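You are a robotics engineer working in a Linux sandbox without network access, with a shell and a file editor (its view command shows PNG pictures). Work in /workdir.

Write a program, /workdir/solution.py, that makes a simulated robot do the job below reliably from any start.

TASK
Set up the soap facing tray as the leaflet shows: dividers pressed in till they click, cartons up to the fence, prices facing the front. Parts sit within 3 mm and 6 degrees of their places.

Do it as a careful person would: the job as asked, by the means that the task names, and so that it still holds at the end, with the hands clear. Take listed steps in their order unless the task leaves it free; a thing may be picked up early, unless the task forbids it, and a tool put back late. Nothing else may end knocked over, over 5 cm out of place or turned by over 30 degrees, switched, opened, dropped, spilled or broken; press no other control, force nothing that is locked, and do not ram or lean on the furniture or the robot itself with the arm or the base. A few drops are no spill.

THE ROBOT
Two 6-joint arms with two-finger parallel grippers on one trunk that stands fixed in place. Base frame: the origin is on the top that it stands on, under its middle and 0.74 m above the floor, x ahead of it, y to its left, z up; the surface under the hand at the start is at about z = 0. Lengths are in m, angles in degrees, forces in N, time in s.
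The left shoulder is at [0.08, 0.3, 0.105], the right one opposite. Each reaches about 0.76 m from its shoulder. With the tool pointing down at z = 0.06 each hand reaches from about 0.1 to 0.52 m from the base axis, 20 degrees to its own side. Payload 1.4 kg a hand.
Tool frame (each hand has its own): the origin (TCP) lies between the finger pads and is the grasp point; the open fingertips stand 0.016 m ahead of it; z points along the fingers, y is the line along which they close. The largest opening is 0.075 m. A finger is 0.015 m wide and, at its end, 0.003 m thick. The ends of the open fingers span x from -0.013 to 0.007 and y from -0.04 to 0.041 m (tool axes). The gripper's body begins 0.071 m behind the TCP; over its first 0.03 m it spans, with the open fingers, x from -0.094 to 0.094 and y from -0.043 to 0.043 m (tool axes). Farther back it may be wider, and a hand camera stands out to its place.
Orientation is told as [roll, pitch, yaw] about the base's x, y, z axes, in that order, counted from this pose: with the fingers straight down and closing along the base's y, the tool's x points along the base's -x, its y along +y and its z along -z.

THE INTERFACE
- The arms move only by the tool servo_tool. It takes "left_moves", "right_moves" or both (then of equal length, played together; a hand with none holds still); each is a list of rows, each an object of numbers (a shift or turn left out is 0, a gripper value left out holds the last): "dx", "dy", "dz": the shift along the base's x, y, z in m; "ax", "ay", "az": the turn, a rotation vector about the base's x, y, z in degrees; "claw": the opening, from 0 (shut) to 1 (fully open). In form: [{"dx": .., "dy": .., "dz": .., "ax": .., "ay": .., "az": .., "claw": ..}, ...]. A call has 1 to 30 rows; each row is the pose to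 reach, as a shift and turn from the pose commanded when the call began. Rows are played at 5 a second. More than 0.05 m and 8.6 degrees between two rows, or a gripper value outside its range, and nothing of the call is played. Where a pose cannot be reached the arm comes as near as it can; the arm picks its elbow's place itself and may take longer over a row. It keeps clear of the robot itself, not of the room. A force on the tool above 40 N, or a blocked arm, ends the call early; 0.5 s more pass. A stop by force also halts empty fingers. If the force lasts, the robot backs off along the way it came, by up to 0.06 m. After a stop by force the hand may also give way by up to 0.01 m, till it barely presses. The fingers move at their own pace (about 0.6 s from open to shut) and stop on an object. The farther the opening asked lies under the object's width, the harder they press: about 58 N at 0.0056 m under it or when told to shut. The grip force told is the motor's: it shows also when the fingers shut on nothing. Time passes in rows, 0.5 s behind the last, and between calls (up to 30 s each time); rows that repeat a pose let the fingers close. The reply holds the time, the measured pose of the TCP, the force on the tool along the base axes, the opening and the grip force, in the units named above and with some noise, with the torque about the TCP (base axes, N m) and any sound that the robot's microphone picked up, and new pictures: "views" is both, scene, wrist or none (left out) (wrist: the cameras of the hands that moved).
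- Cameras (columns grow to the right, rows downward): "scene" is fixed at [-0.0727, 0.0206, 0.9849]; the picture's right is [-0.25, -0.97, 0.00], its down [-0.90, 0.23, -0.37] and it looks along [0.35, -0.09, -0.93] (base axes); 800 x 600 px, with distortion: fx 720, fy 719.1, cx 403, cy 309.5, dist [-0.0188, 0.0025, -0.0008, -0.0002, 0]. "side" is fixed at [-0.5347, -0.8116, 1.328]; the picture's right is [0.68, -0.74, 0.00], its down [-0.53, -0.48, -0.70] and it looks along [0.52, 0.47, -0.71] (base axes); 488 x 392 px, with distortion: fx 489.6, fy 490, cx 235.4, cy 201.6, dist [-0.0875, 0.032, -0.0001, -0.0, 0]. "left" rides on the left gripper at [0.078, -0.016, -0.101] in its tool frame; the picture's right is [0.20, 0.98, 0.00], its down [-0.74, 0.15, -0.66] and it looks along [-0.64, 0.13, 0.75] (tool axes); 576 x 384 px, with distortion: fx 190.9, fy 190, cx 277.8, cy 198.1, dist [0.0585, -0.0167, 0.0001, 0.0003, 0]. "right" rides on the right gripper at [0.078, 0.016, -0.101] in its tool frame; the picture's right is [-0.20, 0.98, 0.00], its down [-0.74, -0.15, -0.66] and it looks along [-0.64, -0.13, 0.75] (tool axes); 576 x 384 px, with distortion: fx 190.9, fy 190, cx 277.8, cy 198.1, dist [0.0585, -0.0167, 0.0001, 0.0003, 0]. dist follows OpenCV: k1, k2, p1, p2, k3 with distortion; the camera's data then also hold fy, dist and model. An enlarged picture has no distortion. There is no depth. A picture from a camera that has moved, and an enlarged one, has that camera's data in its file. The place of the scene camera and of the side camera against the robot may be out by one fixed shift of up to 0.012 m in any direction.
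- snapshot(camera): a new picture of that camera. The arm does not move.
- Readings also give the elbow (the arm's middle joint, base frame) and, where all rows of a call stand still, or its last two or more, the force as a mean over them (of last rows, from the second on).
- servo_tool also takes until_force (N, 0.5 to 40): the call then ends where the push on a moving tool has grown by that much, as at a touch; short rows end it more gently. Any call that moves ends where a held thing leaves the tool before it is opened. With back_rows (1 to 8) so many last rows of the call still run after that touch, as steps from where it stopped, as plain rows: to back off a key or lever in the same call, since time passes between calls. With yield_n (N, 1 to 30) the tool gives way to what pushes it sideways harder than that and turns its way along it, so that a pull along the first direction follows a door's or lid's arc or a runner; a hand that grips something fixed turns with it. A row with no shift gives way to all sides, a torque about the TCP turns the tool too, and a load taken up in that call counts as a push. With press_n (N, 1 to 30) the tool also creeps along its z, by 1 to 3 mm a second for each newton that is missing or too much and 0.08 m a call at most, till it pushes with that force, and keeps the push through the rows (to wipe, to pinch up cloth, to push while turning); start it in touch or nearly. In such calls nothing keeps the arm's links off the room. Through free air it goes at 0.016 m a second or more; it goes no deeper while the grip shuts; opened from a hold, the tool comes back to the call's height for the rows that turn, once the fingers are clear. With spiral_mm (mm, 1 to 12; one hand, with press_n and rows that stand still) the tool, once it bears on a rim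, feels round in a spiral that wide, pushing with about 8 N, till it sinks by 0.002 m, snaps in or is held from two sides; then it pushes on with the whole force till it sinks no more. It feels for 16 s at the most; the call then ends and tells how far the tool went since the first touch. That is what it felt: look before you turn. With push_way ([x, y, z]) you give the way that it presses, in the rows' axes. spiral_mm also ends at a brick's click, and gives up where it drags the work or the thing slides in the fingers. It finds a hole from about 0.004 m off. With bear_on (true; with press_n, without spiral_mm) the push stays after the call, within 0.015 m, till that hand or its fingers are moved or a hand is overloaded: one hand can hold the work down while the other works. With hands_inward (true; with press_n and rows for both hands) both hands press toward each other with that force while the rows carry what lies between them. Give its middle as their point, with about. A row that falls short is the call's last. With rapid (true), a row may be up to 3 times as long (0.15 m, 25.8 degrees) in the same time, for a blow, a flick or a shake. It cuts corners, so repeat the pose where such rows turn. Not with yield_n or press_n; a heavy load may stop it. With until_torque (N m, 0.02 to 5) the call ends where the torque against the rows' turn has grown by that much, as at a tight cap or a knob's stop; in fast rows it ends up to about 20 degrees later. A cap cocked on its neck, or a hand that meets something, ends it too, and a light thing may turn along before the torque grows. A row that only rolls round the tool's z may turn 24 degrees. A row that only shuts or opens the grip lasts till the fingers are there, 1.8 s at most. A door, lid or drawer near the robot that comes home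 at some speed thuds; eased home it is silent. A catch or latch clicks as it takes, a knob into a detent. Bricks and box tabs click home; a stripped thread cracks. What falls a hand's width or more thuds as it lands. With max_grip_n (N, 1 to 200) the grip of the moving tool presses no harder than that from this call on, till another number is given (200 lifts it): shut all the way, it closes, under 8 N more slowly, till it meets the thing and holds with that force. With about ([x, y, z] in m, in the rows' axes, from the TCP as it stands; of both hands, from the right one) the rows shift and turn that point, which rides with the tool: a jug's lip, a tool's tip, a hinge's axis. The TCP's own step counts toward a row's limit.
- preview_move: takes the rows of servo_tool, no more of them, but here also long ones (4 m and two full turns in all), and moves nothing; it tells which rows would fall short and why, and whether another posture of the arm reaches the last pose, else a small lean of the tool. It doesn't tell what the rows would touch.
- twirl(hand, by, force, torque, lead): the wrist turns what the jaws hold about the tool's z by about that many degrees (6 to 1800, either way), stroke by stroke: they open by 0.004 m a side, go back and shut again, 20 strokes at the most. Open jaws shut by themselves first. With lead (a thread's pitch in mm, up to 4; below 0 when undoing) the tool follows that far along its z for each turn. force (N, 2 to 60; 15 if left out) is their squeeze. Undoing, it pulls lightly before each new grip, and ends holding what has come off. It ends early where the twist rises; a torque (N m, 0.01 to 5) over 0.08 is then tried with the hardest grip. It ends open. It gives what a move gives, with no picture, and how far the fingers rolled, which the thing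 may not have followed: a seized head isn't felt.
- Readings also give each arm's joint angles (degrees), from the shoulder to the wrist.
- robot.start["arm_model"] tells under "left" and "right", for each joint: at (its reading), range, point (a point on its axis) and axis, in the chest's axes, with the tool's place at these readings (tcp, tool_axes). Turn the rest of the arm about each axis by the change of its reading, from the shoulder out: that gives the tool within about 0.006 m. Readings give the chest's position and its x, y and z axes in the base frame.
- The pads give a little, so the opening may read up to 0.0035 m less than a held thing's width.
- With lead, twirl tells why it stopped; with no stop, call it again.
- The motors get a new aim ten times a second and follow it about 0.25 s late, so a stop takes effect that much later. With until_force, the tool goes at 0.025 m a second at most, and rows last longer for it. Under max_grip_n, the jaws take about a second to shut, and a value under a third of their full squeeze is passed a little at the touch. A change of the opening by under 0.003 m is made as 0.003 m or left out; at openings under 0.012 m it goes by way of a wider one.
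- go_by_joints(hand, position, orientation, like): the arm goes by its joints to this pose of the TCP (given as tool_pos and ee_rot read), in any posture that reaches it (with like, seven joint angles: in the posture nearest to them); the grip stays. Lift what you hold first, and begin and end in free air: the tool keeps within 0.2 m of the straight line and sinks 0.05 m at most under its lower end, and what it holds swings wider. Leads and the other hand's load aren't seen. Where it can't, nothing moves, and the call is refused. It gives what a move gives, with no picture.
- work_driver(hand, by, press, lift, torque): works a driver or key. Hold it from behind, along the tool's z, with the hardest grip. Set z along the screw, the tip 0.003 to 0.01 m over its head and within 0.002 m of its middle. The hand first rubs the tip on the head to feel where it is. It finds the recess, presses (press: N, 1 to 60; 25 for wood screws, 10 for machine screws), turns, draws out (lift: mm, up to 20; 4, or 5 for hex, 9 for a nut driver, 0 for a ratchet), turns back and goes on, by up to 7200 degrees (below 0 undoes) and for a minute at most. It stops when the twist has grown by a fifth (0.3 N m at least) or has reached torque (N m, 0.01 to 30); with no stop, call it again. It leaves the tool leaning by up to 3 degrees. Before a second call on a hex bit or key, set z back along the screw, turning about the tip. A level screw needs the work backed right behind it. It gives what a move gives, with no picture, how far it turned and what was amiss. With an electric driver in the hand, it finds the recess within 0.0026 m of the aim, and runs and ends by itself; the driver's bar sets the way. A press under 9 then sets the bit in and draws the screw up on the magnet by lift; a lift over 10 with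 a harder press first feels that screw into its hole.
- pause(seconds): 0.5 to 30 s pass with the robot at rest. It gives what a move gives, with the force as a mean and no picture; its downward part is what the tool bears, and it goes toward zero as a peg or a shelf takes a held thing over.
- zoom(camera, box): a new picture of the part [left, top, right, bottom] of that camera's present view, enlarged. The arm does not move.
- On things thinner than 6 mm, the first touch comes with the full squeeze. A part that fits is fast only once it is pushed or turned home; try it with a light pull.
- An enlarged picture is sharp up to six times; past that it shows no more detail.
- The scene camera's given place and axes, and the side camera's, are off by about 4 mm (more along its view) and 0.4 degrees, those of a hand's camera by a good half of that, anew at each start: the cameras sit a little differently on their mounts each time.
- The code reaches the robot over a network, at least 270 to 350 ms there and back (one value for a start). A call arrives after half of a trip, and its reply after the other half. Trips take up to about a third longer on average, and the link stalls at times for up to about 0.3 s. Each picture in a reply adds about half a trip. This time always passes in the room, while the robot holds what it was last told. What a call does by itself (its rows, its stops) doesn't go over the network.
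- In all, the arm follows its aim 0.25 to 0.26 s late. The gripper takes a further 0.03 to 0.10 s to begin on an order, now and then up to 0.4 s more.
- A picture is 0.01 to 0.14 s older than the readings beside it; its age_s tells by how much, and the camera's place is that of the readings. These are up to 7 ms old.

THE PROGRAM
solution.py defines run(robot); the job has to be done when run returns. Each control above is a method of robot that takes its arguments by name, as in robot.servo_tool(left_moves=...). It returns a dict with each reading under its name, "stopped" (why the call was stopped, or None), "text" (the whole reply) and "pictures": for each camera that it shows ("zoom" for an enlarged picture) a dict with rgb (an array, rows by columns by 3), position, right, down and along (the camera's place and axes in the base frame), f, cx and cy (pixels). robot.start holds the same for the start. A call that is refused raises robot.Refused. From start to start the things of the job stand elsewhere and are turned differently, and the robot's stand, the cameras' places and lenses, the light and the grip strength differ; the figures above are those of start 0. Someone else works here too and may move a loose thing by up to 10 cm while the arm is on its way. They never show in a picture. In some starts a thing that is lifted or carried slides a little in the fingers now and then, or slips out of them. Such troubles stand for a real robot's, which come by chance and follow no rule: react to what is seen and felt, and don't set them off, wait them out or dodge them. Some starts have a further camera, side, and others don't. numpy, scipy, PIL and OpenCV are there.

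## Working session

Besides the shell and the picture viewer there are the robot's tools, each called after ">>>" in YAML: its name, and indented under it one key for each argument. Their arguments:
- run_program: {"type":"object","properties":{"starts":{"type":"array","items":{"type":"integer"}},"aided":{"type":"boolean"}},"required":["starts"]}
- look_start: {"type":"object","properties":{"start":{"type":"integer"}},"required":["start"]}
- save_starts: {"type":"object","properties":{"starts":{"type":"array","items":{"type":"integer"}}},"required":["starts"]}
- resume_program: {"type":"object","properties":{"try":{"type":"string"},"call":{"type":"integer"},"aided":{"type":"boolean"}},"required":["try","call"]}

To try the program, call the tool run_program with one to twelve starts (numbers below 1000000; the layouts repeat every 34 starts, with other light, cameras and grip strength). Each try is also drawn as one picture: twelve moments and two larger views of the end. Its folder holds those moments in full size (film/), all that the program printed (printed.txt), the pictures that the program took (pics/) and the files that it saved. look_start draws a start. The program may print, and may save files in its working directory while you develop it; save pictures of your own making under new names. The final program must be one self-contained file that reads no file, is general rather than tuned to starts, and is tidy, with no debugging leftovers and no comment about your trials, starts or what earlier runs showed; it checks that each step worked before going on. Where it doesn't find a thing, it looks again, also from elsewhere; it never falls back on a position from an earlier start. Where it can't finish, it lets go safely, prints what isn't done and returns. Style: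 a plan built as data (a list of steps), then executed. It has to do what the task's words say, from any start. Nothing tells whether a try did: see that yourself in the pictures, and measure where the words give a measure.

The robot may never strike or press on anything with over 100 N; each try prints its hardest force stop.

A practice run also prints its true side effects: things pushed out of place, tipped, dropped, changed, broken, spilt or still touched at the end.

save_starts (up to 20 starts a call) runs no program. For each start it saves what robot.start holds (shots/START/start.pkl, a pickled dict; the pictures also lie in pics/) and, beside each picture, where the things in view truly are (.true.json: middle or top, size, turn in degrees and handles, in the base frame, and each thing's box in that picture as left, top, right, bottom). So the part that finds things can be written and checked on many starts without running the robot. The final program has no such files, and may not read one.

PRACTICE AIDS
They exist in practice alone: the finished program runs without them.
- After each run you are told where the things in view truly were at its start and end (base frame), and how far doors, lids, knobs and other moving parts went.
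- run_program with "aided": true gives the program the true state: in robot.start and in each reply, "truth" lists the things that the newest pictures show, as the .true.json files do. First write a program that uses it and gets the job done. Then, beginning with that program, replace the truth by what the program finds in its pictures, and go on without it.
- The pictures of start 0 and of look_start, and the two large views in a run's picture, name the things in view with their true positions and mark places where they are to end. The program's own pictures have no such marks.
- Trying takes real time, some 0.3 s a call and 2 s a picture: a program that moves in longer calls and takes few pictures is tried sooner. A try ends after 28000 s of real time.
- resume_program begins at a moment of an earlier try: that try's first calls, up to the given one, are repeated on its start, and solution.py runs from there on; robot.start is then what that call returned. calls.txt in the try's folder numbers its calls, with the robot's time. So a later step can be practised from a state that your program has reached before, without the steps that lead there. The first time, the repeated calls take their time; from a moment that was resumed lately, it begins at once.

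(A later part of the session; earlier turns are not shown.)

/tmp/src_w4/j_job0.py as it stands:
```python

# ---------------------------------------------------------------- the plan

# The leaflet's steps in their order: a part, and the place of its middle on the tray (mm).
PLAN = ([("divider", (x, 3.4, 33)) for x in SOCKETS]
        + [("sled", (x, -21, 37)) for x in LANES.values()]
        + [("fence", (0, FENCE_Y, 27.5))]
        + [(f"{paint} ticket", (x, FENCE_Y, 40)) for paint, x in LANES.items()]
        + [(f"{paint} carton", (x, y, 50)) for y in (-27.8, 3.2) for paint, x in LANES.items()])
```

```bash
cd /workdir; cat src/f_world.py src/g_arm.py
```

```text
# ---------------------------------------------------------------- where everything is

def resting(name, *turns):
    """Poses on the table, one for each of the given turns."""
    return [moved(T, -Z * apply(T, SHAPES[name].corners)[:, 2].min()) for T in turns]


def flat_freedom(things, shift_by, turn_by, lift=0.0, tilt=0.0):
    return Freedom(things, frame(None, things[0].place), (shift_by, shift_by, lift, tilt, tilt, turn_by))


def joined(*parts):
    return Shape([Solid(apply(pose, s.corners) / MM, s.paint) for name, pose in parts for s in SHAPES[name].solids])


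UPRIGHT, ON_BACK, ON_FACE = np.eye(4), turn(X, -np.pi / 2), turn(X, np.pi / 2)
ON_LEFT, ON_RIGHT = turn(Y, -np.pi / 2), turn(Y, np.pi / 2)

# What comes as one: its name, the paint to look for, that paint's area from above, and its members.
GROUPS = [
    ("tray", "plate", 0.03, [("tray", UPRIGHT)]),
    ("stand", "red", 0.002, [("stand", UPRIGHT), ("fence", shift(0, 0, 0.0225))]),
    ("rack", "wood", 0.015, [("rack", UPRIGHT)] + [("divider", shift(x * MM, 0, 0.033)) for x in RACK_SLOTS]),
    ("rail", "wood", 0.006, [("rail", UPRIGHT)])]

# Loose parts by paint: name, how many, the usual way to lie, and the ways after a fall.
LOOSE = {
    "blue": [("sled", 3, [UPRIGHT], [ON_LEFT, ON_RIGHT, ON_BACK])],
    "white": [("divider", 4, [], [ON_LEFT])],
    "red": [("fence", 1, [], [ON_BACK, UPRIGHT])],
    **{paint: [(f"{paint} carton", 2, [UPRIGHT], [ON_BACK, ON_LEFT]),
               (f"{paint} ticket", 1, [ON_BACK], [UPRIGHT, ON_FACE])] for paint in LANES}}
TURN_DOUBT = {"tray": 0.02, "stand": 0.02, "rail": 0.02, "rack": 0.03, "fence": 0.03, "sled": 0.05, "divider": 0.05}


def price_is_low(view, ticket):
    """Whether the heavy print of the price lies in the lower half of the ticket's label."""
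    spots = np.mgrid[-11:11.1:0.5, -5.4:-5:1, 1:6.1:0.5].reshape(3, -1).T * MM
    upper, lower = (view.colours(view.project(apply(ticket.pose, spots * (1, 1, s)))[0]).mean() for s in (1, -1))
    return lower < upper


class World:
    """The things on the table, as the cameras show them."""

    def __init__(self):
        self.things, self.groups, self.suspects = [], {group[0]: group for group in GROUPS}, set()
        self.fast = []

    def named(self, name):
        return [t for t in self.things if t.name == name]

    def riders(self, holder):
        """The parts that stand in a tray, rack or stand."""
        def stands_in(part):
            local = apply(inv(holder.pose), part.place)
            return (np.abs(local[:2]) < holder.shape.hi[:2]).all() and local[2] < 0.056

        return [t for t in self.things if holder.name in self.groups and t.name not in (*self.groups, "leaflet") and stands_in(t)]

    def is_fast(self, thing):
        """Whether this is a divider in a socket that has clicked."""
        return thing.kind == "divider" and any(norm((tray.pose @ seat)[:3, 3] - thing.place) < 0.01 for tray in self.named("tray") for seat in self.fast)

    def forget(self, thing):
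        """Gives up the place of a thing. A holder will be looked for with what stood in it."""
        lost = [thing] + self.riders(thing)
        if thing.name in self.groups:
            self.groups[thing.name] = *self.groups[thing.name][:3], [(t.name, inv(thing.pose) @ t.pose) for t in lost]
        self.things = [t for t in self.things if t not in lost]

    def review(self, camera, view, blockers, held):
        """Checks each thing against a view, closely where it seems to have moved, and forgets those that are gone."""
        for thing in sorted(self.things, key=lambda t: t.name not in self.groups):
            if thing in self.things and thing not in held and thing.name != "leaflet" and not self.is_fast(thing):
                fit = Fit([view], self.things + blockers, [thing], [flat_freedom([thing], 0.0015, 0.015)], pitch=2.5)
                fit.undo()
                steady = fit.share(thing) > 0.45 and norm(fit.freedoms[0].change[:2]) < 0.003
                trace('   review', thing.name, round(fit.share(thing), 2), fit.count.get(thing, 0), np.round(fit.freedoms[0].change[:2] * 1000, 1)) if not fit.share(thing) > 0.55 or not steady else 0  #DBG
                if thing in self.suspects or (fit.count.get(thing, 0) >= 25 and not steady):
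                    group = {t: t.pose for t in [thing] + self.riders(thing)}
                    share = self.inspect(camera, list(group), blockers)
                    trace('   inspect', thing.name, round(share, 2), np.round(gap(group[thing], thing.pose) * 1000, 1))  #DBG
                    if share < 0.45:
                        for t, pose in group.items():
                            t.pose = pose
                        trace('FORGET', thing.name)  #DBG
                        self.forget(thing)
        self.suspects = set()

    def is_complete(self):
        return all(self.named(name) for name in (*self.groups, "leaflet")) and not any(self.missing(paint) for paint in LOOSE)

    def inspect(self, camera, things, blockers, doubt=1.0):
        """Fits things that move as one to an enlarged picture; gives the share of their edges that it shows."""
        view, first = camera.close_up(corners_of(things)), things[0]
        around = [t for t in self.things if t not in things] + blockers
        fit = Fit([view], around + things, things, [flat_freedom(things, 0.003 * doubt, TURN_DOUBT.get(first.kind, 0.1) * doubt)], 8)
        if first.kind == "ticket" and first.pose[2, 1] < -0.7 and not price_is_low(view, first):
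            first.pose = first.pose @ turn(Y, np.pi)
        return fit.share(*things)

    def find_leaflet(self, survey, blockers):
        """Finds the leaflet, which faces the robot, by its coloured drawings and then by its outline, in light or in shade."""
        shape, stack = joined(("leaflet", UPRIGHT)), survey.evidence(1.0)
        shape.middle = np.array([0.106, 0.016, 0.033])
        found = [survey.match(shape, "green", [UPRIGHT], seed, stack, np.arange(-93, -86, 3) * DEG, 0.02)
                 for seed in survey.seeds("green", 0.0005, 14)]
        pose, agree = max(found, key=lambda f: f[1], default=(None, 0))
        if agree > 0.3:
            sheets = [Thing("sheet", pose, sheet) for sheet in SHEETS]
            scores = [Fit([survey.view], self.things + blockers + [t], [t], [flat_freedom([t], 0.008, 0.04)], 8).score for t in sheets]
            trace('leaflet', round(agree, 2), np.round(scores))  #DBG
            self.things.append(Thing("leaflet", sheets[np.argmax(scores)].pose))
            survey.claim(self.things[-1])

    def find_group(self, camera, survey, blockers, name, paint, area, members):
        shape, stack, found = joined(*members), survey.evidence(1.0), []
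        for seed in survey.seeds(paint, area, 6):
            pose, agree = survey.match(shape, paint, [UPRIGHT], seed, stack, np.arange(-np.pi, 0, 6 * DEG))
            for flip in ((0, np.pi) if name == "tray" else (0,)) if agree > 0.15 else ():
                things = [Thing(n, pose @ turn(Z, flip) @ T) for n, T in members]
                fit = Fit([survey.view], self.things + things + blockers, things, [flat_freedom(things, 0.005, 0.04)], 8)
                found.append((agree + 0.7 * max(fit.share(t) for t in things[:2]), len(found), agree, things))
        found = sorted(found, reverse=True)[:3]
        found = [(agree + self.inspect(camera, things, blockers), k, agree, things)
                 for score, k, agree, things in found if score > max(0.4, found[0][0] - 0.3)]
        trace(name, np.round([f[0] for f in found], 2))  #DBG
        SCORES.append((name, sorted([f[0] for f in found])[::-1][:1]))  #DBG
        if found and max(found)[0] > 0.7:
            self.things += max(found)[3]
            for thing in max(found)[3]:
                survey.claim(thing)

    def find_loose(self, camera, survey, blockers, paint, kinds, fallen):
        """Adds the best match of a missing part in that paint; tells whether there was one."""
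        stack, found = survey.evidence(0.6), []
        for seed in survey.seeds(paint, 0.001, 8):
            for name, usual, other in kinds:
                for rest in resting(name, *usual, *other * fallen):
                    for half in (0, np.pi) if name == "sled" else (0,):
                        turns = half + np.arange(0, np.pi, (4 if name == "fence" else 12) * DEG)
                        pose, agree = survey.match(SHAPES[name], paint, [rest], seed, stack, turns)
                        if agree > 0.15:
                            thing = Thing(name, pose)
                            fit = Fit([survey.view], self.things + [thing] + blockers, [thing], [flat_freedom([thing], 0.003, 0.1)], 6)
                            found.append((agree + 0.7 * fit.share(thing), len(found), agree, thing))
        found = sorted(found, reverse=True)[:4]
        trace(paint, [(f[3].kind, round(f[0], 2)) for f in found])  #DBG
        found = [(0.6 * agree + self.inspect(camera, [thing], blockers), k, agree, thing)
                 for score, k, agree, thing in found if score > max(0.4, found[0][0] - 0.3)]
        trace('   ', [(f[3].kind, round(f[0], 2), round(f[2], 2)) for f in found])  #DBG
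        if not found or max(found)[0] < 0.75:
            return False
        SCORES.append((max(found)[3].name, [max(found)[0]]))  #DBG
        self.things.append(max(found)[3])
        survey.claim(self.things[-1])
        return True

    def missing(self, paint):
        return [(name, usual, other) for name, count, usual, other in LOOSE[paint] if len(self.named(name)) < count]

    def search(self, camera, view, blockers):
        """Looks in a camera's view for whatever has no known place."""
        survey = Survey(view, blockers + self.things)
        if not self.named("leaflet"):
            self.find_leaflet(survey, blockers)
        for group in self.groups.values():
            if not self.named(group[0]):
                self.find_group(camera, survey, blockers, *group)
        for any_way, paint in product((False, True), LOOSE):
            while self.missing(paint) and self.find_loose(camera, survey, blockers, paint, self.missing(paint), any_way):
                pass
        return survey

# ---------------------------------------------------------------- the arms

class Trouble(Exception):
    """A step did not go as planned; the things have to be looked at again."""


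class Offset:
    """A Kalman filter for how the tool truly lies against its reading.

    Its states: the joints' offsets, their sag, a shift and turn of the foot, a shift in the tool,
    and a further offset of each joint that holds only near the last posture."""

    SPREAD = np.r_[[1.3 * DEG] * 6, [0.6 * DEG] * 4, [6 * MM] * 3, [0.3 * DEG] * 3, [1.2 * MM] * 3, [0.22 * DEG] * 6]

    def __init__(self, chain, q):
        self.chain, self.last = chain, q
        self.state, self.cover = np.zeros(len(self.SPREAD)), np.diag(self.SPREAD ** 2)

    def weight(self, q):
        """How much of its greatest load each of the four middle joints bears."""
        T, points, axes = self.chain.forward(q)
        lever = cross(T[..., None, :3, 3] - 0.1 * T[..., None, :3, 2] - points[..., 1:5, :], -Z)
        return (lever * axes[..., 1:5, :]).sum(-1) / (0.4, 0.3, 0.1, 0.1)

    def nearness(self, q):
        return np.exp(-((q - self.last) ** 2).sum(-1, keepdims=True))

    def bend(self, q):
        bend = self.state[:6] + self.nearness(q) * self.state[-6:]
        bend[..., 1:5] += self.weight(q) * self.state[6:10]
        return bend

    def ends(self):
        foot = shift(*self.chain.points[0])
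        return moved(foot, self.state[10:16]) @ inv(foot), shift(*self.state[16:19])

    def pose(self, q):
        """The true poses of the tool at these readings."""
        foot, tip = self.ends()
        return foot @ self.chain.pose(q + self.bend(q)) @ tip

    def joints(self, T):
        """The readings that put the tool at these true poses."""
        foot, tip = self.ends()
        q = self.chain.solve(inv(foot) @ T @ inv(tip))
        return q - self.bend(q - self.bend(q))

    def basis(self, q):
        T, J = self.pose(q), self.chain.jacobian(q + self.bend(q))
        foot = np.r_[cross(np.eye(3), T[:3, 3] - self.chain.points[0]).T, np.eye(3)]
        return np.c_[J, J[:, 1:5] * self.weight(q), np.eye(6, 3), foot, np.r_[T[:3, :3], np.zeros((3, 3))], J]

    def expect(self, q):
        """Moves the filter to this posture; gives the covariance of the tool's pose there."""
        fade = np.r_[np.ones(len(self.SPREAD) - 6), np.repeat(self.nearness(q), 6)]
        fresh = (1 - fade ** 2) * self.SPREAD ** 2
        fresh[-6:] += (0.08 * DEG) ** 2
        self.state, self.cover, self.last = self.state * fade, self.cover * np.outer(fade, fade) + np.diag(fresh), q
        return self.basis(q) @ self.cover @ self.basis(q).T

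    def learn(self, T, cover):
        """Takes in the tool's pose as a picture showed it, with the covariance that was left."""
        H = self.basis(self.last)
        before = H @ self.cover @ H.T
        gain = self.cover @ H.T @ np.linalg.inv(before)
        for _ in range(2):
            self.state = self.state + gain @ gap(self.pose(self.last), T)
        self.cover = self.cover - gain @ (before - cover) @ gain.T


class Arm:
    """Moves one arm. Its joints stick, so each is commanded ahead of its goal by a lead that is learnt on the way."""

    STIFFNESS = np.array([80, 80, 80, 10, 10, 10.0])
    SCATTER = np.array([0.1, 0.15, 0.22, 0.12, 0.1, 0.1]) * DEG
    CHOICES = np.array([[k >> j & 1 for j in range(6)] for k in range(64)], bool)
    FULL = 0.075

    def __init__(self, call, start, side):
        self.call, self.side, self.sign = call, side, 1 if side == "left" else -1
        self.chain = Chain(start, side)
        self.read(start)
        self.camera = Camera(call, side, start["pictures"][side], self.locate)
        self.mount = self.given_mount = inv(self.chain.pose(self.q)) @ self.camera.whole.given
        self.offset = Offset(self.chain, self.q)
        self.aim, self.in_step, self.parked = self.q, False, False
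        self.ahead = np.array([0.3, 0.65, 1.0, 0.35, 0.35, 0.45]) * DEG
        self.behind = np.array([-0.3, -1.3, -0.6, -0.75, -0.35, -0.45]) * DEG
        self.load, self.leg, self.shut = None, None, False
        self.grip = self.first_grip = np.eye(4)

    def read(self, reply):
        if f"{self.side}_tool_pos" in reply:
            turned = Rotation.from_euler("xyz", reply[f"{self.side}_ee_rot"], degrees=True).as_matrix()
            self.q = self.chain.solve(frame(turned @ TOOL_DOWN, reply[f"{self.side}_tool_pos"]))
            self.opening = reply[f"{self.side}_gripper_width"]
            self.force, self.torque = (np.array(reply[f"{self.side}_{name}"]) for name in ("contact_force", "torque"))

    def locate(self, view):
        """The hand camera's true pose. A picture brings a fresh reading of the arm with it."""
        if view:
            self.q = self.chain.solve(view.given @ inv(self.given_mount))
        return self.pose @ self.mount

    @property
    def pose(self):
        return self.offset.pose(self.q)

    def joints(self, T):
        q = self.offset.joints(T)
        return q, self.chain.margin(q)

    def body(self, q=None, opening=None):
        """The hand and the arm's links as things."""
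        q = self.q if q is None else q
        hand = hand_shape(self.sign, round((self.opening if opening is None else opening) / MM))
        return [Thing("hand", self.offset.pose(q), hand), Thing("arm", np.eye(4), arm_shape(self.chain, q))]

    def jump(self, q):
        """Goes to a posture by the robot's own way, after which the commanded pose is known exactly."""
        T = self.chain.pose(q)
        angles = Rotation.from_matrix(T[:3, :3] @ TOOL_DOWN).as_euler("xyz", degrees=True)
        like = np.zeros(7)
        like[self.chain.used] = q / DEG
        self.call("go_by_joints", hand=self.side, position=T[:3, 3].tolist(), orientation=angles.tolist(), like=like.tolist())
        self.aim, self.in_step, self.parked = q, True, False

    def play(self, aims, opening=None, **options):
        """Commands these postures, with further rows wherever one would be too long."""
        path = [self.aim]
        for q in np.clip(aims, self.chain.lo + 0.003, self.chain.hi - 0.003):
            d = gap(self.chain.pose(path[-1]), self.chain.pose(q))
            path += list(np.linspace(path[-1], q, 2 + int(max(norm(d[:3]) / 0.045, norm(d[3:]) / (7.6 * DEG))))[1:])
        for first in range(1, len(path), 30):
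            origin, rows = self.chain.pose(self.aim), []
            for T in self.chain.pose(np.array(path[first:first + 30])):
                d = gap(origin, T)
                rows.append(dict(zip(("dx", "dy", "dz", "ax", "ay", "az"), np.r_[d[:3], d[3:] / DEG].tolist())))
                if opening is not None:
                    rows[-1]["claw"] = float(np.clip(opening / self.FULL, 0, 1))
            self.shut = self.shut if opening is None else opening == 0
            reply = self.call("servo_tool", **{f"{self.side}_moves": rows}, **options)
            self.aim, self.parked = path[first:first + 30][-1], False
            if reply["stopped"]:
                self.aim, self.in_step = self.q, False
                raise Trouble(f"the {self.side} arm was stopped: {reply['stopped']}")

    def spaced(self, path, step):
        """Postures along a path, at most `step` apart at the tool and closer at both ends."""
        path = np.vstack([self.q, path])
        poses = self.chain.pose(path)
        steps = [gap(a, b) for a, b in zip(poses, poses[1:])]
        along = np.r_[0, np.cumsum([max(norm(d[:3]), 0.25 * norm(d[3:]), 1e-7) for d in steps])]
        count = int(along[-1] / step) + 1
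        pace = np.minimum(np.minimum(np.arange(count + 2) + 1, count + 2 - np.arange(count + 2)), 2) if count > 1 else np.ones(1)
        marks = along[-1] * np.cumsum(pace) / pace.sum()
        return np.array([np.interp(marks, along, joint) for joint in path.T]).T

    def lead(self, way):
        """The lead of each joint for going up or down; one that is to stay is held in the middle of its play."""
        return np.where(way > 0, self.ahead, np.where(way < 0, self.behind, (self.ahead + self.behind) / 2))

    def follow(self, path, step=0.03, free=True, opening=None):
        """Runs along a path of postures. In free air it also learns the leads."""
        began, stands, way, aims = self.q, self.q, np.zeros(6), []
        for q in self.spaced(path, step):
            due = np.abs(q - stands) > 0.04 * DEG
            way, stands = np.where(due, np.sign(q - stands), way), np.where(due, q, stands)
            aims.append(stands + self.lead(way))
        self.play(aims + aims[-1:], opening)
        if free and np.abs(stands - self.q).max() > 2.5 * DEG:
            self.in_step = False
        elif free:
            self.learn_leads(way, stands - self.q, norm(self.q - began))

    def learn_leads(self, way, short, distance):
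        """A joint that ended short of its goal needs more lead that way; after a long move, the other lead shifts too."""
        surprise, shared = 0.6 * np.clip(short, -DEG, DEG) * np.abs(way), 0.6 * min(1.0, distance / 0.3)
        self.ahead = self.ahead + surprise * np.where(way > 0, 1, shared)
        self.behind = np.minimum(self.behind + surprise * np.where(way > 0, shared, 1), self.ahead - 0.1 * DEG)

    def line(self, T, step=0.008, free=True, opening=None):
        """Takes the tool straight to a true pose."""
        here = self.pose
        d = gap(here, T)
        count = int(max(norm(d[:3]) / 0.01, norm(d[3:]) / (3 * DEG))) + 1
        path, margin = self.joints(np.array([moved(here, d * (k + 1) / count) for k in range(count)]))
        if margin.min() < -1.5 * DEG:
            raise Trouble(f"the {self.side} arm cannot keep a straight line there")
        self.follow(path, step, free, opening)

    def misses(self, T, keys, weights, drop=False):
        """How far points on the tool are from their places at pose T, and how each joint moves them.

        With `drop`, it is what will be left of that once the shoulder alone has done its best."""
        here, J = self.pose, self.chain.jacobian(self.q)
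        miss = ((apply(T, keys) - apply(here, keys)) * weights).ravel()
        A = ((J[:3].T + cross(J[3:].T, (keys @ here[:3, :3].T)[:, None])).swapaxes(1, 2) * weights[..., None]).reshape(-1, 6)
        rest = np.eye(len(miss)) - drop * np.outer(unit(A[:, 1]), unit(A[:, 1]))
        return rest @ miss, rest @ A

    def trim(self, T, keys, weights, enough, most=6, drop=False, free=True):
        """Short steps, each by as few joints as will do, until the points are near enough. Gives the miss that is left.

        Before a drop, only the joints that move finely are used."""
        for count in range(most + 1):
            miss, A = self.misses(T, keys, weights, drop)
            plans = []
            for used in self.CHOICES[~self.CHOICES[:, 1:3].any(1)] if drop else self.CHOICES:
                B = A * used
                step = np.linalg.solve(B.T @ B + 3e-5 * np.eye(6), B.T @ miss)
                plans.append((norm(miss - B @ step) ** 2 + norm(B * self.SCATTER * (0.5 if drop else 1)) ** 2, len(plans), step))
            _, choice, step = min(plans)
            trace('   trim', drop, round(np.abs(miss).max() * 1000, 2), np.round(step / DEG, 2), np.round(self.q / DEG, 2))  #DBG
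            if not choice or np.abs(miss).max() < enough or count == most:
                return np.abs(miss).max()
            self.follow([self.q + step], 0.004, free)

    def dropped(self, q, height):
        """The posture with the tool lower by the shoulder alone, which is the way that strays least from what is foreseen."""
        return q - np.eye(6)[1] * height / self.chain.jacobian(q)[2, 1]

    def drop(self, height):
        self.follow([self.dropped(self.q, height)], 0.003, free=height < 0)

    def over(self, T, height):
        """The pose from which a drop by that height ends at pose T."""
        return self.offset.pose(self.dropped(self.joints(T)[0], -height))

    def push(self, force, torque=(0, 0, 0), rest=None):
        """Pushes straight down, with a torque about the tool's point, by commanding the joints on from where they rest."""
        goal = (self.aim if rest is None else rest) + self.chain.jacobian(self.q).T @ np.r_[-Z * force, torque] / self.STIFFNESS
        self.play([*np.linspace(self.aim, goal, 4)[1:], goal])

    def relax(self):
        """Takes the push off every joint."""
        for _ in range(3):
            goal = self.q + self.lead(np.zeros(6))
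            far = np.abs(goal - self.aim).max() > 1.5 * DEG
            self.play(np.linspace(self.aim, goal, 2 + 2 * far)[1:])
            if not far:
                break

    def set_fingers(self, opening, **options):
        self.play([self.aim] * 2, opening, **options)
```

```bash
cd /workdir; cat src/h_room.py src/j_job0.py; cat src/i_plan.py | head -150
```

```text
# ---------------------------------------------------------------- room to move

def skin(solids, spacing):
    """Points all over the solids' faces, their corners among them."""
    points = []
    for s in solids:
        for triangle in s.corners[ConvexHull(s.corners).simplices]:
            n = int(2 * np.linalg.norm(triangle - np.roll(triangle, 1, 0), axis=1).max() / spacing) + 1
            points.append(np.array([(i, j, n - i - j) for i in range(n + 1) for j in range(n + 1 - i)]) @ triangle / n)
    points = np.vstack(points)
    return np.vstack([s.corners for s in solids] + [points[np.unique(np.floor(points / spacing), axis=0, return_index=True)[1]]])


@lru_cache(maxsize=None)
def hand_skin(sign, opening_mm):
    """Points on the hand, and the room that each needs: the farther from the fingertips, the more."""
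    solids = hand_shape(sign, opening_mm).solids
    points = np.vstack([skin(solids[k:6:3], s * MM) for k, s in enumerate((4.5, 8, 12))] + [skin(solids[6:], 22 * MM)])
    return points, 0.05 * np.hypot(points[:, 0], points[:, 2] - 0.016) - 0.3 * MM


@lru_cache(maxsize=None)
def part_skin(name):
    return skin(SHAPES[name].solids, 9 * MM)


def clearances(points, things, limit):
    """How far each point is from the nearest thing (somewhat less off its corners), up to the limit."""
    flat = points.reshape(-1, 3)
    x, y, z = np.ascontiguousarray(flat.T)
    nearest, lo, hi = np.full(len(flat), limit), np.array([x.min(), y.min(), z.min()]), np.array([x.max(), y.max(), z.max()])
    for thing in things:
        corners = thing.corners
        a, b = corners.min(0) - limit, corners.max(0) + limit
        if (a > hi).any() or (b < lo).any():
            continue
        near = np.flatnonzero((z < b[2]) & (x > a[0]) & (x < b[0]) & (y > a[1]) & (y < b[1]))
        local = np.ascontiguousarray(apply(inv(thing.pose), flat[near]).T)
        for s in thing.shape.solids if len(near) else ():
            a, b = s.corners.min(0) - limit, s.corners.max(0) + limit
            some = np.flatnonzero((local[0] > a[0]) & (local[0] < b[0]) & (local[1] > a[1]) & (local[1] < b[1]) & (local[2] < b[2]))
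            away = (s.planes[:, :3] @ local[:, some] + s.planes[:, 3:]).max(0)
            nearest[near[some]] = np.minimum(nearest[near[some]], away)
    return nearest.reshape(points.shape[:-1])


def placed(poses, points):
    """The points at each of the poses."""
    return points @ poses[..., :3, :3].swapaxes(-1, -2) + poses[..., None, :3, 3]


def slack(poses, points, need, things, limit=0.02, table=True):
    """For each pose: the least room that the points have beyond their need."""
    if not poses.size:
        return np.zeros(poses.shape[:-2])
    points = placed(poses, points)
    room = clearances(points, things, limit + need.max())
    return np.minimum(((np.minimum(room, points[..., 2] + 6 * MM - np.minimum(5 * need, 6 * MM).clip(0)) if table else room) - need).min(-1), limit)


FIXTURES = [Thing("fixtures", np.eye(4), Shape([s])) for s in (
    link_solid(0.01 * Z, Z, 0.055), box(770, 900, -900, 900, 0, 600, "unknown"),
    *(link_solid(np.array([0.06, y, 0]), np.array([0.06, y, 0.11]), 0.052) for y in (-0.3, 0.3)))]


class Mover:
    """Finds ways through free air for one hand, with its load, among things."""

    HIGH = 0.105
    WIDE = 0.015

    def __init__(self, arm, things, opening, load=None, grip=None):
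        self.arm, self.things = arm, things + FIXTURES
        self.points, self.need = hand_skin(arm.sign, round(opening / MM))
        if load:
            held = apply(grip, part_skin(load.name))
            self.points, self.need = np.vstack([self.points, held]), np.r_[self.need, np.full(len(held), 2 * MM)]
        self.tall = [t for t in things if t.name in ("leaflet", "hand", "arm")] + FIXTURES[:2]

    def room(self, q):
        """The least room that the hand, its load and the forearm have at each posture."""
        _, joints, _ = self.arm.chain.forward(q)
        forearm = joints[:, 2, None] + np.linspace(0.3, 1, 5)[:, None] * (joints[:, 3] - joints[:, 2])[:, None]
        hand = slack(self.arm.offset.pose(q), self.points, self.need, self.things, self.WIDE)
        return np.minimum(hand, clearances(forearm, self.tall, 0.08).min(1) - 0.055)

    def is_clear(self, *postures, spare=1.5 * MM):
        """Whether the way by these postures is free. Near its ends it may be as narrow as they are."""
        path = [postures[0]]
        for q in postures[1:]:
            path += list(np.linspace(path[-1], q, 3 + int(np.abs(q - path[-1]).max() / (3 * DEG)))[1:])
        path = np.array(path)
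        along = np.r_[0, np.cumsum(np.linalg.norm(np.diff(self.arm.chain.pose(path)[:, :3, 3], axis=0), axis=1))]
        ends = self.room(path[[0, -1]]) - spare
        wanted = np.minimum((ends + 0.1 * (np.c_[along, along[-1] - along] - 0.02).clip(0)).min(1), 0.8 * self.WIDE - spare)
        return all((self.room(path[k::4]) >= wanted[k::4]).all() for k in (2, 0, 1, 3) if k < len(path))

    def raised(self, q, extra=0.0):
        """A posture over this one that is high enough to travel from, and has a free way to it; or None."""
        T = self.arm.offset.pose(q)
        out = unit((T[:3, 3] - self.arm.chain.points[0]) * (1, 1, 0))
        options = sorted((lean / 12 + abs(back) / 0.025, lean, back) for lean in range(0, 61, 6) for back in (0, 0.025, 0.05, 0.1, -0.04))
        poses = np.array([moved(T, np.r_[-back * out, cross(out, Z) * lean * DEG]) for _, lean, back in options])
        poses[:, 2, 3] += np.maximum(self.HIGH + extra - placed(poses, self.points)[..., 2].min(1), 0)
        postures, margin = self.arm.joints(poses)
        fair = postures[margin > 2 * DEG][:12]
        return next((p for p, room in zip(fair, self.room(fair)) if room > 0.008 and self.is_clear(q, p)), None) if len(fair) else None

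    def way(self, start, end):
        """Postures that lead from one high posture to another."""
        if self.is_clear(start, end):
            return [end]
        rng = np.random.default_rng(0)
        spread = np.array([0.15, 0.3, 0.25, 0.3, 0.25, 0.4]) * np.linspace(0.3, 1.6, 90)[:, None]
        for shares in ((0.5,), (0.15, 0.85)):
            vias = start + np.multiply.outer(shares, end - start)[None] + (rng.normal(size=(90, 6)) * spread - spread * (0, 0.7, 0, 0, 0, 0))[:, None]
            vias = np.clip(vias, self.arm.chain.least + 0.05, self.arm.chain.most - 0.05)
            for via in vias[self.room(vias.reshape(-1, 6)).reshape(90, -1).min(1) >= 0.9 * self.WIDE]:
                if self.is_clear(start, *via, end):
                    return [*via, end]
        raise Trouble(f"the {self.arm.side} arm finds no free way")

# ---------------------------------------------------------------- the plan

# The leaflet's steps in their order. Each lists its parts, with the place of each one's middle on the tray (mm).
PLAN = [
    [("divider", (x, 3.4, 33)) for x in SOCKETS],
    [("sled", (x, -21, 37)) for x in LANES.values()],
    [("fence", (0, FENCE_Y, 27.5))],
    [(f"{paint} ticket", (x, FENCE_Y, 40)) for paint, x in LANES.items()],
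    [(f"{paint} carton", (x, -28.1, 50)) for paint, x in LANES.items()],
    [(f"{paint} carton", (x, 2.9, 50)) for paint, x in LANES.items()]]

# ---------------------------------------------------------------- choosing grasps

# Ways to hold a part, in its own axes: the box that is held (mm), the way the fingers close, the way they come in
# (and whether also from the other side), how deep they reach (mm), the places across (mm), and a price.
PLATE, BAR = ((-2, -46, -23), (2, 46, 23)), ((-120, -2, -12.5), (120, 2, 12.5))
PADDLE, LIP = ((-21, 52, -19.3), (21, 57, 27)), ((-13, -57, -27), (13, -50, -16.7))
BLOCK, CLIP = ((-25, -15, -36), (25, 15, 36)), ((-24, -5.2, -15.25), (24, 5.2, 15.25))
HOLDS = {
    "divider": [(PLATE, X, -Z, False, 25, (0, -24, 24), 0), (PLATE, X, Y, True, 24, (0,), 0.5), (PLATE, Z, X, True, 3.7, (0, -22, 22), 0.5)],
    "fence": [(BAR, Y, Z, True, 14, (0, -12, 12, -60, 60), 0), (BAR, Z, Y, True, 3.7, (0, -50, 50), 0.5)],
    "sled": [(PADDLE, X, -Z, False, 22, (0,), 0), (PADDLE, Y, -Z, False, 22, (0,), 0.2), (PADDLE, Y, X, True, 22, (6,), 0.5),
             (PADDLE, X, Y, True, 4.5, (0, 10), 1), (LIP, X, -Z, False, 9.5, (0,), 2.5)],
    "carton": [(BLOCK, X, Z, True, 24, (0,), 0), (BLOCK, Y, Z, True, 24, (0,), 0.1),
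               (BLOCK, X, Y, True, 22, (0, -18, 18), 0.2), (BLOCK, Y, X, True, 24, (0, -18, 18), 0.2)],
    "ticket": [(CLIP, X, Y, True, 8.8, (0, -6, 6), 0), (CLIP, Y, -Z, False, 14, (0,), 0), (CLIP, X, -Z, False, 14, (0,), 0.4),
               (CLIP, Z, Y, True, 8.8, (0, -12, 12), 0.4)]}
FINGER_OUTLINE = np.array([[5.5, 0, 16], [-6, 0, 16], [-26, 0, -8]]) * MM

# The turns that leave a part looking the same; the ways in which it can be set down on the table; and the slots that take it.
HALF_TURNS = [turn(axis, np.pi) for axis in (Z, X, Y)]
ALIKE = {"divider": HALF_TURNS[:1], "fence": HALF_TURNS, "carton": HALF_TURNS[:1], "sled": [], "ticket": []}
STABLE = {"divider": [], "fence": [], "carton": [UPRIGHT], "sled": [UPRIGHT], "ticket": [ON_BACK]}
SLOTS = {"divider": [("tray", (x, 3.4, 33)) for x in SOCKETS] + [("rack", (x, 0, 33)) for x in RACK_SLOTS],
         "fence": [("stand", (0, 0, 22.5))]}
NO_ROUTE = np.inf, None


@lru_cache(maxsize=None)
def grasps(kind):
    """All grasps of a kind of part: the tool's pose in its frame, the width held, the depth and the price."""
    found = []
    for span, close, inward, either, depth, places, price in HOLDS[kind]:
        lo, hi = np.array(span) * MM
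        for way in (inward, -inward)[:1 + either]:
            across, face = np.abs(cross(close, way)), (lo + hi) / 2 - way * (hi - lo) / 2
            for place, lean, y in product(places, np.arange(-50, 51, 10) * DEG, (close, -close)):
                z = rot(close * lean) @ way
                R = np.array([cross(y, z), y, z]).T
                sunk = depth * MM - (FINGER_OUTLINE @ R.T @ way).max()
                at = face + across * place * MM + way * sunk + across * (z @ across) / (z @ way) * (sunk - depth * MM / 2)
                found.append((frame(R, at), (hi - lo) @ close, depth * MM, price + 0.008 * abs(place)))
    return found


class Leg:
    """One hand's share in moving a part: its grasp, how it takes the part, and where it brings it."""

    def __init__(self, arm, part, tool, width, depth):
        self.arm, self.part, self.tool, self.width, self.depth = arm, part, tool, width, depth
        self.gap = self.rise_in = self.rise_out = self.to = self.holder = None
        self.is_last = self.in_place = False


def opened(width, gap):
    return float(np.clip(width + 2 * gap, 0.012, Arm.FULL))


def cheapest(*routes):
    return min(routes, key=lambda route: route[0], default=NO_ROUTE)


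def is_near(pose, seat):
    """Whether a part stands in its seat but for a small shift or turn."""
    d = gap(seat, pose)
    return norm(d[:2]) < 0.012 and abs(d[2]) < 0.002 and norm(d[3:]) < 10 * DEG


class Planner:
    """Finds how to get a part to its goal: in one hand, from hand to hand, or by way of a place to set it down.

    A route is a price and the legs to go next."""

    GAPS, RELEASE = (0.009, 0.0055), 0.0035

    def __init__(self, arms, things, clutter, tried, part, goal):
        self.arms, self.clutter, self.tried, self.part = arms, clutter, tried, part
        self.things = [t for t in things if t is not part]
        held = [(inv(arm.grip), arm.leg.width, arm.leg.depth, 0) for arm in arms if arm.load is part]
        self.tools, self.widths, self.depths, self.prices = (np.array(column) for column in zip(*grasps(part.kind), *held))
        self.goals = [goal] + [goal @ T for T in ALIKE[part.kind]]
        self.held, self.in_place = bool(held), not held and any(is_near(part.pose, g) for g in self.goals)
        self.rise_in, self.rise_out = (0.04, 0.04) if self.in_place else (self.rise(part.pose), self.rise(goal))

    def variant(self, part, goal, without=()):
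        return Planner(self.arms, [t for t in self.things if t not in without], self.clutter, self.tried, part, goal)

    def rise(self, pose):
        """How far the part has to go straight up from a pose to be clear of its neighbours."""
        heights = np.arange(0.03, 0.121, 0.006)
        tight = clearances(placed(lifted(pose, heights), part_skin(self.part.name)), self.things, 0.015).min(1) < 0.0135
        return heights[min(np.flatnonzero(tight).max(initial=-1) + 1, len(heights) - 1)]

    def stand(self, arm, pose, rise, gap, among=True):
        """The price of each grasp for coming straight down on the part at a pose; infinite where it cannot be done."""
        prices, tools = np.full(len(self.tools), np.inf), pose @ self.tools
        some = np.flatnonzero((tools[:, 2, 2] < -np.cos(56 * DEG)) & (np.abs(tools[:, 2, 1]) < 0.42) & among)
        if not len(some):
            return prices
        path = lifted(tools[some], np.linspace(0, rise, 4))
        margin = arm.joints(path[:, ::3])[1].min(1)
        for width in set(self.widths[some]):
            alike = (self.widths[some] == width) & (margin > 2.5 * DEG)
            points, need = hand_skin(arm.sign, round(opened(width, gap) / MM))
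            own = slack(path[alike], points, need, [Thing(self.part.name, pose)], 0.006, False).min(1, initial=1)
            room = slack(path[alike], points, need, self.things + FIXTURES, 0.006).min(1, initial=1)
            room = np.minimum(room, np.where((some[alike] == len(self.tools) - 1) & self.held, 1, own))
            lean = np.arccos(np.clip(-tools[some[alike], 2, 2], -1, 1))
            price = (0.3 * (lean / (30 * DEG)) ** 2 + 1.5 * np.exp(-margin[alike] / (5 * DEG)) + 1.5 * np.exp(-room / (1.5 * MM))
                     + self.clutter.price(placed(path[alike, 0], points[::5])))
            prices[some[alike]] = np.where(room > -0.3 * MM, price, np.inf)
        return prices

    def failed(self, arm, pose):
        """What each grasp costs more for being like one that has failed this hand at that place."""
        extra = np.zeros(len(self.tools))
        for other, kind, tool in self.tried:
            if other is arm and kind == self.part.kind:
                off = pose @ self.tools - tool
                extra += 1.2 * np.exp(-np.abs(off[:, :3, :3]).sum((1, 2)) ** 2 - (off[:, :3, 3] ** 2).sum(1) / 0.03 ** 2)
        return extra

    @cached_property
    def takes(self):
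        """For each arm, gap and grasp: the price of taking the part where it is."""
        if self.held:
            return {arm: np.where((np.arange(len(self.tools)) == len(self.tools) - 1) & (arm.load is self.part), 0, np.inf)[None]
                    for arm in self.arms}
        return {arm: np.array([self.stand(arm, self.part.pose, self.rise_in, gap) + 0.5 * k for k, gap in enumerate(self.GAPS)])
                + self.prices + self.failed(arm, self.part.pose) for arm in self.arms}

    @cached_property
    def puts(self):
        """For each arm, goal and grasp: the price of putting the part there."""
        return {arm: np.array([self.stand(arm, goal, self.rise_out, self.RELEASE) + self.failed(arm, goal)
                               + (np.inf if self.in_place and not is_near(self.part.pose, goal) else 0) for goal in self.goals])
                for arm in self.arms}

    def leg(self, arm, number):
        return Leg(arm, self.part, self.tools[number], self.widths[number], self.depths[number])

    def first_leg(self, arm, number):
        leg = self.leg(arm, number)
        leg.gap, leg.rise_in = self.GAPS[self.takes[arm][:, number].argmin()], self.rise_in
        return leg

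    def has_way_out(self, leg, pose, rise):
        """Whether the hand can get up from over the part at this pose, without the part and with it."""
        q = leg.arm.joints(moved(pose @ leg.tool, Z * rise))[0]
        movers = (Mover(leg.arm, self.things + [Thing(self.part.name, pose)], opened(leg.width, self.RELEASE)),
```

```bash
cd /workdir; cat src/i_plan.py | tail -n +151;  cat dev/head.py
```

```text
                  Mover(leg.arm, self.things, leg.width, self.part, inv(leg.tool)))
        return all(mover.raised(q) is not None for mover in movers[:2 - self.in_place])

    def can_start(self, leg):
        return self.held or self.has_way_out(leg, self.part.pose, self.rise_in)

    def ends_at_goal(self, leg, number):
        leg.to, leg.rise_out = self.goals[self.puts[leg.arm][:, number].argmin()], self.rise_out
        leg.holder, leg.is_last = next(t for t in self.things if t.name == "tray"), True
        return self.has_way_out(leg, leg.to, leg.rise_out)

    @cached_property
    def direct(self):
        options = sorted((price, k, number) for k, arm in enumerate(self.arms)
                         for number, price in enumerate(self.takes[arm].min(0) + self.puts[arm].min(0)) if price < np.inf)
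        for price, k, number in options[:8]:
            leg = self.first_leg(self.arms[k], number)
            leg.in_place = self.in_place
            if self.can_start(leg) and self.ends_at_goal(leg, number):
                return price, [leg]
        return NO_ROUTE

    # -- by way of a place to set the part down

    def free_poses(self, rests, towards):
        """Ways to set the part on the table with room round it: for each turn, the best few places well apart."""
        spots = np.mgrid[0.13:0.52:0.015, -0.45:0.46:0.015, 0:1].reshape(3, -1).T
        room = np.minimum(clearances(spots + 0.004 * Z, self.things + FIXTURES, 0.05), self.clutter.distance(spots))
        spots, poses = spots[room > 0.026], []
        for rest, yaw in product(resting(self.part.name, *rests) if len(spots) else (), np.arange(0, 360, 30) * DEG):
            pose = turn(Z, yaw) @ rest
            points = spots[:, None] + apply(pose, part_skin(self.part.name)[::3]) * (1, 1, 0) + 0.004 * Z
            room = np.minimum(clearances(points, self.things + FIXTURES, 0.04), self.clutter.distance(points)).min(1)
            worth = np.where(room > 0.014, room - 0.08 * np.linalg.norm(spots[:, :2] - towards, axis=1), -np.inf)
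            for _ in range(5):
                if worth.max() > -np.inf:
                    poses.append(moved(pose, spots[worth.argmax()]))
                    worth[np.linalg.norm(spots - spots[worth.argmax()], axis=1) < 0.09] = -np.inf
        return poses

    def free_slots(self):
        """The poses that the part can have in empty slots, each with its holder."""
        slots = [(holder.pose @ shift(*np.array(at) * MM), holder) for name, at in SLOTS.get(self.part.kind, ())
                 for holder in self.things if holder.name == name]
        taken = np.array([t.place for t in self.things + [self.part] if t.name == self.part.name] + [self.goals[0][:3, 3]])
        return [(pose @ T, holder) for pose, holder in slots if np.linalg.norm(taken - pose[:3, 3], axis=1).min() > 0.015
                for T in [UPRIGHT] + ALIKE[self.part.kind]]

    def set_downs(self, places):
        """For each place that a hand can bring the part to: the price and the leg."""
        takes, routes = [self.takes[arm].min(0) for arm in self.arms], []
        for pose, holder in places:
            prices = np.array([p + self.failed(arm, pose) + self.stand(arm, pose, 0.036, self.RELEASE, p < p.min() + 1.5)
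                               for arm, p in zip(self.arms, takes)])
            if prices.min() < np.inf:
                k, number = np.unravel_index(prices.argmin(), prices.shape)
                leg = self.first_leg(self.arms[k], number)
                leg.to, leg.holder = pose, holder
                routes.append((prices.min() + 1.5, [leg]))
        return routes

    def can_set_down(self, leg):
        leg.rise_out = self.rise(leg.to)
        return self.can_start(leg) and self.has_way_out(leg, leg.to, leg.rise_out)

    @cached_property
    def stations(self):
        poses = self.free_poses(STABLE[self.part.kind], (0.28, self.goals[0][1, 3] / 2))
        return self.set_downs([(pose, None) for pose in poses] + self.free_slots())

    def by_station(self, then):
        """Sets the part down, so that it can go on from there "direct" or "hand_to_hand"."""
        def outlook(pose):
            puts = [self.puts[arm].min(0) for arm in self.arms]
            if then == "direct":
                return min((p + self.prices + self.stand(arm, pose, 0.036, self.GAPS[0], p < p.min() + 0.8)).min() for arm, p in zip(self.arms, puts))
            return min((self.prices + self.stand(arm, pose, 0.036, self.GAPS[0], (self.prices < 0.01) & (p.min() < np.inf))).min() + p.min()
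                       for arm, p in zip(self.arms, puts[::-1]))

        best = NO_ROUTE
        options = sorted((price + outlook(legs[0].to), k) for k, (price, legs) in enumerate(self.stations))
        for hope, k in options[:8]:
            price, legs = self.stations[k]
            if hope + (0.3 if then == "direct" else 2.5) < best[0] and self.can_set_down(legs[0]):
                best = cheapest(best, (price + getattr(self.variant(Thing(self.part.name, legs[0].to), self.goals[0]), then)[0], legs))
        return best

    def aside(self, rests, avoid=()):
        """Sets the part down anywhere that is well away from some places."""
        places = [(pose, None) for pose in self.free_poses(rests, self.part.place[:2])] + self.free_slots()
        routes = self.set_downs([(pose, holder) for pose, holder in places if all(norm(pose[:2, 3] - p[:2]) > 0.15 for p in avoid)])
        return next((route for route in sorted(routes, key=lambda route: route[0])[:12] if self.can_set_down(route[1][0])), NO_ROUTE)

    def put_away(self):
        """Frees the hand: sets its load down as it usually rests or, failing that, on a side that it can stand on."""
        route = self.aside(STABLE[self.part.kind])
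        return route if route[1] else self.aside([UPRIGHT, ON_BACK, ON_FACE, ON_LEFT, ON_RIGHT, HALF_TURNS[1]])

    # -- from hand to hand

    def pair_room(self, giver, a, taker, b):
        """The least room between the two hands, while one comes in and the other backs off."""
        steps = np.array([shift(0, 0, -d) for d in (0, 0.012, 0.025, 0.045)])
        giving, taking = (round(opened(self.widths[k], 0.006) / MM) for k in (a, b))
        rooms = [slack(self.tools[k] @ steps, *hand_skin(arm.sign, opening), [Thing("hand", self.tools[j], hand_shape(other.sign, span))], 0.012, False)
                 for arm, k, opening, other, j, span in ((taker, b, taking, giver, a, round(self.widths[a] / MM)),
                                                         (giver, a, giving, taker, b, round(self.widths[b] / MM)))]
        return np.min(rooms)

    def meeting(self, giving, taking):
        """The part's pose in the air at which both hands hold it most easily, and its price."""
        rng, best = np.random.default_rng(0), None
        for spread in (None, 0.25, 0.1):
            if spread is None:
                poses = np.tile(np.eye(4), (5000, 1, 1))
                poses[:, :3, :3] = Rotation.from_quat(rng.normal(size=(5000, 4))).as_matrix()
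                poses[:, :3, 3] = rng.uniform((0.2, -0.15, 0.11), (0.4, 0.15, 0.22), (5000, 3))
            else:
                poses = np.array([moved(pose, rng.normal(size=6) * spread * (0.1, 0.1, 0.1, 1, 1, 1)) for pose in best for _ in range(100)] + list(best))
            prices = 5 * np.abs(poses[:, 2, 3] - 0.13)
            for leg in (giving, taking):
                q, margin = leg.arm.joints(np.stack([poses @ leg.tool, poses @ leg.tool @ shift(0, 0, -0.05)]))
                margin = margin.min(0)
                prices += np.exp(-(margin - 6 * DEG).clip(-0.5) / (8 * DEG)) + 0.2 * (q[0, :, 4] - np.pi / 2) ** 2 + 0.15 * q[0, :, 3] ** 2
            order = np.argsort(prices)[:25]
            poses, prices = poses[order], prices[order]
            for leg in (giving, taking):
                tools = poses @ leg.tool
                mover = Mover(leg.arm, self.things, leg.width, self.part, inv(leg.tool))
                low = placed(tools, mover.points)[..., 2].min(1)
                prices += 60 * (mover.HIGH - low).clip(0) + 200 * (mover.WIDE - mover.room(leg.arm.joints(tools)[0]))
            best = poses[np.argsort(prices)[:5]]
        giver = giving.arm.body(giving.arm.joints(best[0] @ giving.tool)[0], giving.width)
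        q, margin = taking.arm.joints(best[0] @ taking.tool @ shift(0, 0, -0.05))
        apart = Mover(taking.arm, giver, taking.width).room(q[None])[0]
        return best[0], prices.min() if apart > 0.008 and margin > 3 * DEG else np.inf

    @cached_property
    def hand_to_hand(self):
        options = []
        for giver, taker in (self.arms, self.arms[::-1]):
            takes, puts = self.takes[giver].min(0), self.puts[taker].min(0) + self.prices
            pairs = sorted((takes[a] + puts[b], a, b) for a in np.argsort(takes)[:60] for b in np.argsort(puts)[:60]
                           if takes[a] + puts[b] < np.inf and self.tools[a, :3, 2] @ self.tools[b, :3, 2] < np.cos(65 * DEG))
            for price, a, b in pairs[:120]:
                room = self.pair_room(giver, a, taker, b)
                if room > 0:
                    options.append((price + 2 * np.exp(-room / (3 * MM)) + 1.5, len(options), giver, a, taker, b))
        best, failures = NO_ROUTE, {}
        for price, _, giver, a, taker, b in sorted(options):
            kin = (giver, *np.sign(np.rint(self.tools[[a, b], :3, 1])).ravel())
            if price + 0.5 > best[0] or failures.get(kin, 0) >= 3:
                continue
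            failures[kin] = failures.get(kin, 0) + 1
            giving, taking = self.first_leg(giver, a), self.leg(taker, b)
            giving.to, extra = self.meeting(giving, taking)
            if price + extra < best[0] and extra < 4 and self.can_start(giving) and self.ends_at_goal(taking, b):
                best = price + extra, [giving, taking]
        return best

    # -- the choice

    def best(self):
        """The simplest route that is good enough, or else the cheapest."""
        best = self.direct
        for other, enough in ((lambda: self.by_station("direct"), 3.5), (lambda: self.hand_to_hand, 4.5),
                              (lambda: self.by_station("hand_to_hand"), 6.5)):
            if best[0] > enough and not self.in_place:
                best = cheapest(best, other())
        return best

    def make_room(self, loose):
        """Moves a loose neighbour that keeps the hands from the part."""
        near = sorted((t for t in loose if t in self.things and norm(t.place - self.part.place) < 0.15), key=lambda t: norm(t.place - self.part.place))
        for count in (1, 2, 3):
            options = []
            for group in combinations(near[:4], count):
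                freed = self.variant(self.part, self.goals[0], group)
                options.append((min(prices.min() for prices in freed.takes.values()), len(options), freed, group))
            for hope, _, freed, group in sorted(options)[:2]:
                price = freed.best()[0] if hope < 2 else np.inf
                for thing in group if price < np.inf else ():
                    around = Planner(self.arms, self.things + [self.part], self.clutter, self.tried, thing, moved(thing.pose, Z))
                    extra, legs = around.aside(STABLE[thing.kind], [self.part.place])
                    if legs:
                        return price + count * extra, legs
        return NO_ROUTE

    def route(self, loose):
        best = self.best()
        if best[0] > 6.5 and not self.held:
            best = cheapest(best, self.make_room(loose))
        return self.put_away() if best[0] == np.inf and self.held else best
import pickle as _pk, time as _tm, os as _os
SCORES=[]; _N=[0,0]; _TRUTH=[[]]; _T0=_tm.time()
np.set_printoptions(linewidth=200,suppress=True)
def trace(*a):
    with open('trace.txt','a') as f: print(f'[{_N[0]}]',*a,file=f)
def logcall(name,args,reply):
    _N[0]+=1
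    if reply.get('truth'): _TRUTH[0]=reply['truth']
    with open('texts.txt','a') as f: print(_N[0],name,{k:(v if not k.endswith('moves') else len(v)) for k,v in args.items()},reply['text'].replace('\n',' | '),file=f)
    if 'heard' in reply['text']: trace('HEARD',reply['text'].partition('heard:')[2].split('\n')[0])
    if reply['stopped']: trace('STOPPED',reply['stopped'])
def _overlay(view,things,chosen,im=None,col=(0,255,0)):
    im=view.rgb[...,::-1].copy() if im is None else im
    for u in Edges(view,things,chosen,pitch=3).uv: im[int(round(u[1])),int(round(u[0]))]=col
    return im
def _truth_error(rig,part):
    T=_TRUTH[0]
    if isinstance(T,dict): T=T.get('things',T)
    try:
        tr=[t for t in T if 'base' in t['name']]
        c=[t for t in T if t['name'].split()[-1]==part.kind]
        if not tr or not c: return ''
        P=shift(*tr[0]['centre'][:2],0)@turn(Z,tr[0]['yaw']*DEG)
        mine=apply(inv(rig.tray.pose),part.place)
        yaw=turn(Z,heading(rig.tray.pose[:3,0])); P=shift(*tr[0]['centre'][:2],0)@yaw
        t=min(c,key=lambda t:norm(apply(inv(P),t['centre'])-mine))
        true=apply(inv(P),t['centre'])
        return f" true {np.round(true*1000,1)} tilt {t['tilt']} est-true {np.round((mine-true)*1000,1)}" if norm(mine-true)<0.03 else ''
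    except Exception as e: return repr(e)
def loglook(rig,arm,view,things,fit,seen):
    _os.makedirs('looks',exist_ok=True); cv2.imwrite(f'looks/{_N[0]:04d}.jpg',_overlay(view,things,fit.chosen),[cv2.IMWRITE_JPEG_QUALITY,92,cv2.IMWRITE_JPEG_SAMPLING_FACTOR,cv2.IMWRITE_JPEG_SAMPLING_FACTOR_444])
    k=(1e3,)*3+(57.3,)*3; main=fit.chosen[-1]
    trace('look',arm.side[0],'OK' if seen else 'FAILED',' '.join(f'{t.kind[:3]}:{fit.share(t):.2f}/{fit.count.get(t,0)}' for t in fit.chosen),'hand',np.round(fit.freedoms[-1].change*k,1),*(['grip' if arm.load else 'part',np.round(fit.freedoms[-2].change*k,1)] if len(fit.freedoms)>1 else []),_truth_error(rig,main))
_ARMKEYS='q aim mount ahead behind opening parked in_step shut grip first_grip force torque'.split()
def save_state(J):
    _os.makedirs('states',exist_ok=True)
    if not _os.path.exists('states/start.pkl'): _pk.dump(dict(J.robot.start),open('states/start.pkl','wb'))
    T=J.world.things; ix=lambda t: T.index(t) if t in T else None
    _pk.dump(dict(things=[(t.name,t.pose,t.doubt) for t in T],eye=J.eye.pose,clutter=(J.clutter.height.astype(np.float32),J.clutter.away),steps=J.steps,fast=J.world.fast,groups=J.world.groups,tried=[(J.arms.index(a),k,p) for a,k,p in J.tried],
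        arms=[dict({k:getattr(a,k) for k in _ARMKEYS},load=ix(a.load),leg=a.leg and (a.leg.tool,a.leg.width,a.leg.depth),offset=(a.offset.state,a.offset.cover,a.offset.last)) for a in J.arms]),open(f'states/{_N[0]}.pkl','wb'))
class _Shim:
    def __init__(self,robot,start): self.__dict__.update(robot=robot,start=start)
    def __getattr__(self,k): return getattr(self.robot,k)
def load_state(robot,run,call):
    d=f'/workdir/runs/{run}/states'; S=_pk.load(open(f'{d}/{call}.pkl','rb')); J=Job(_Shim(robot,_pk.load(open(f'{d}/start.pkl','rb'))))
    T=J.world.things=[Thing(*t[:2]) for t in S['things']]; J.eye.pose=S['eye']; J.clutter.height,J.clutter.away=S['clutter']; J.steps=S['steps']; J.world.fast=S['fast']; J.world.groups=S['groups']; J.tried=[(J.arms[a],k,p) for a,k,p in S['tried']]
    for t,s in zip(T,S['things']): t.doubt=s[2]
    for a,D in zip(J.arms,S['arms']):
        for k in _ARMKEYS: setattr(a,k,D[k])
        a.load=None if D['load'] is None else T[D['load']]; a.offset.state,a.offset.cover,a.offset.last=D['offset']; a.leg=D['leg'] and Leg(a,a.load,*D['leg'])
    _N[0]=call
    return J
```

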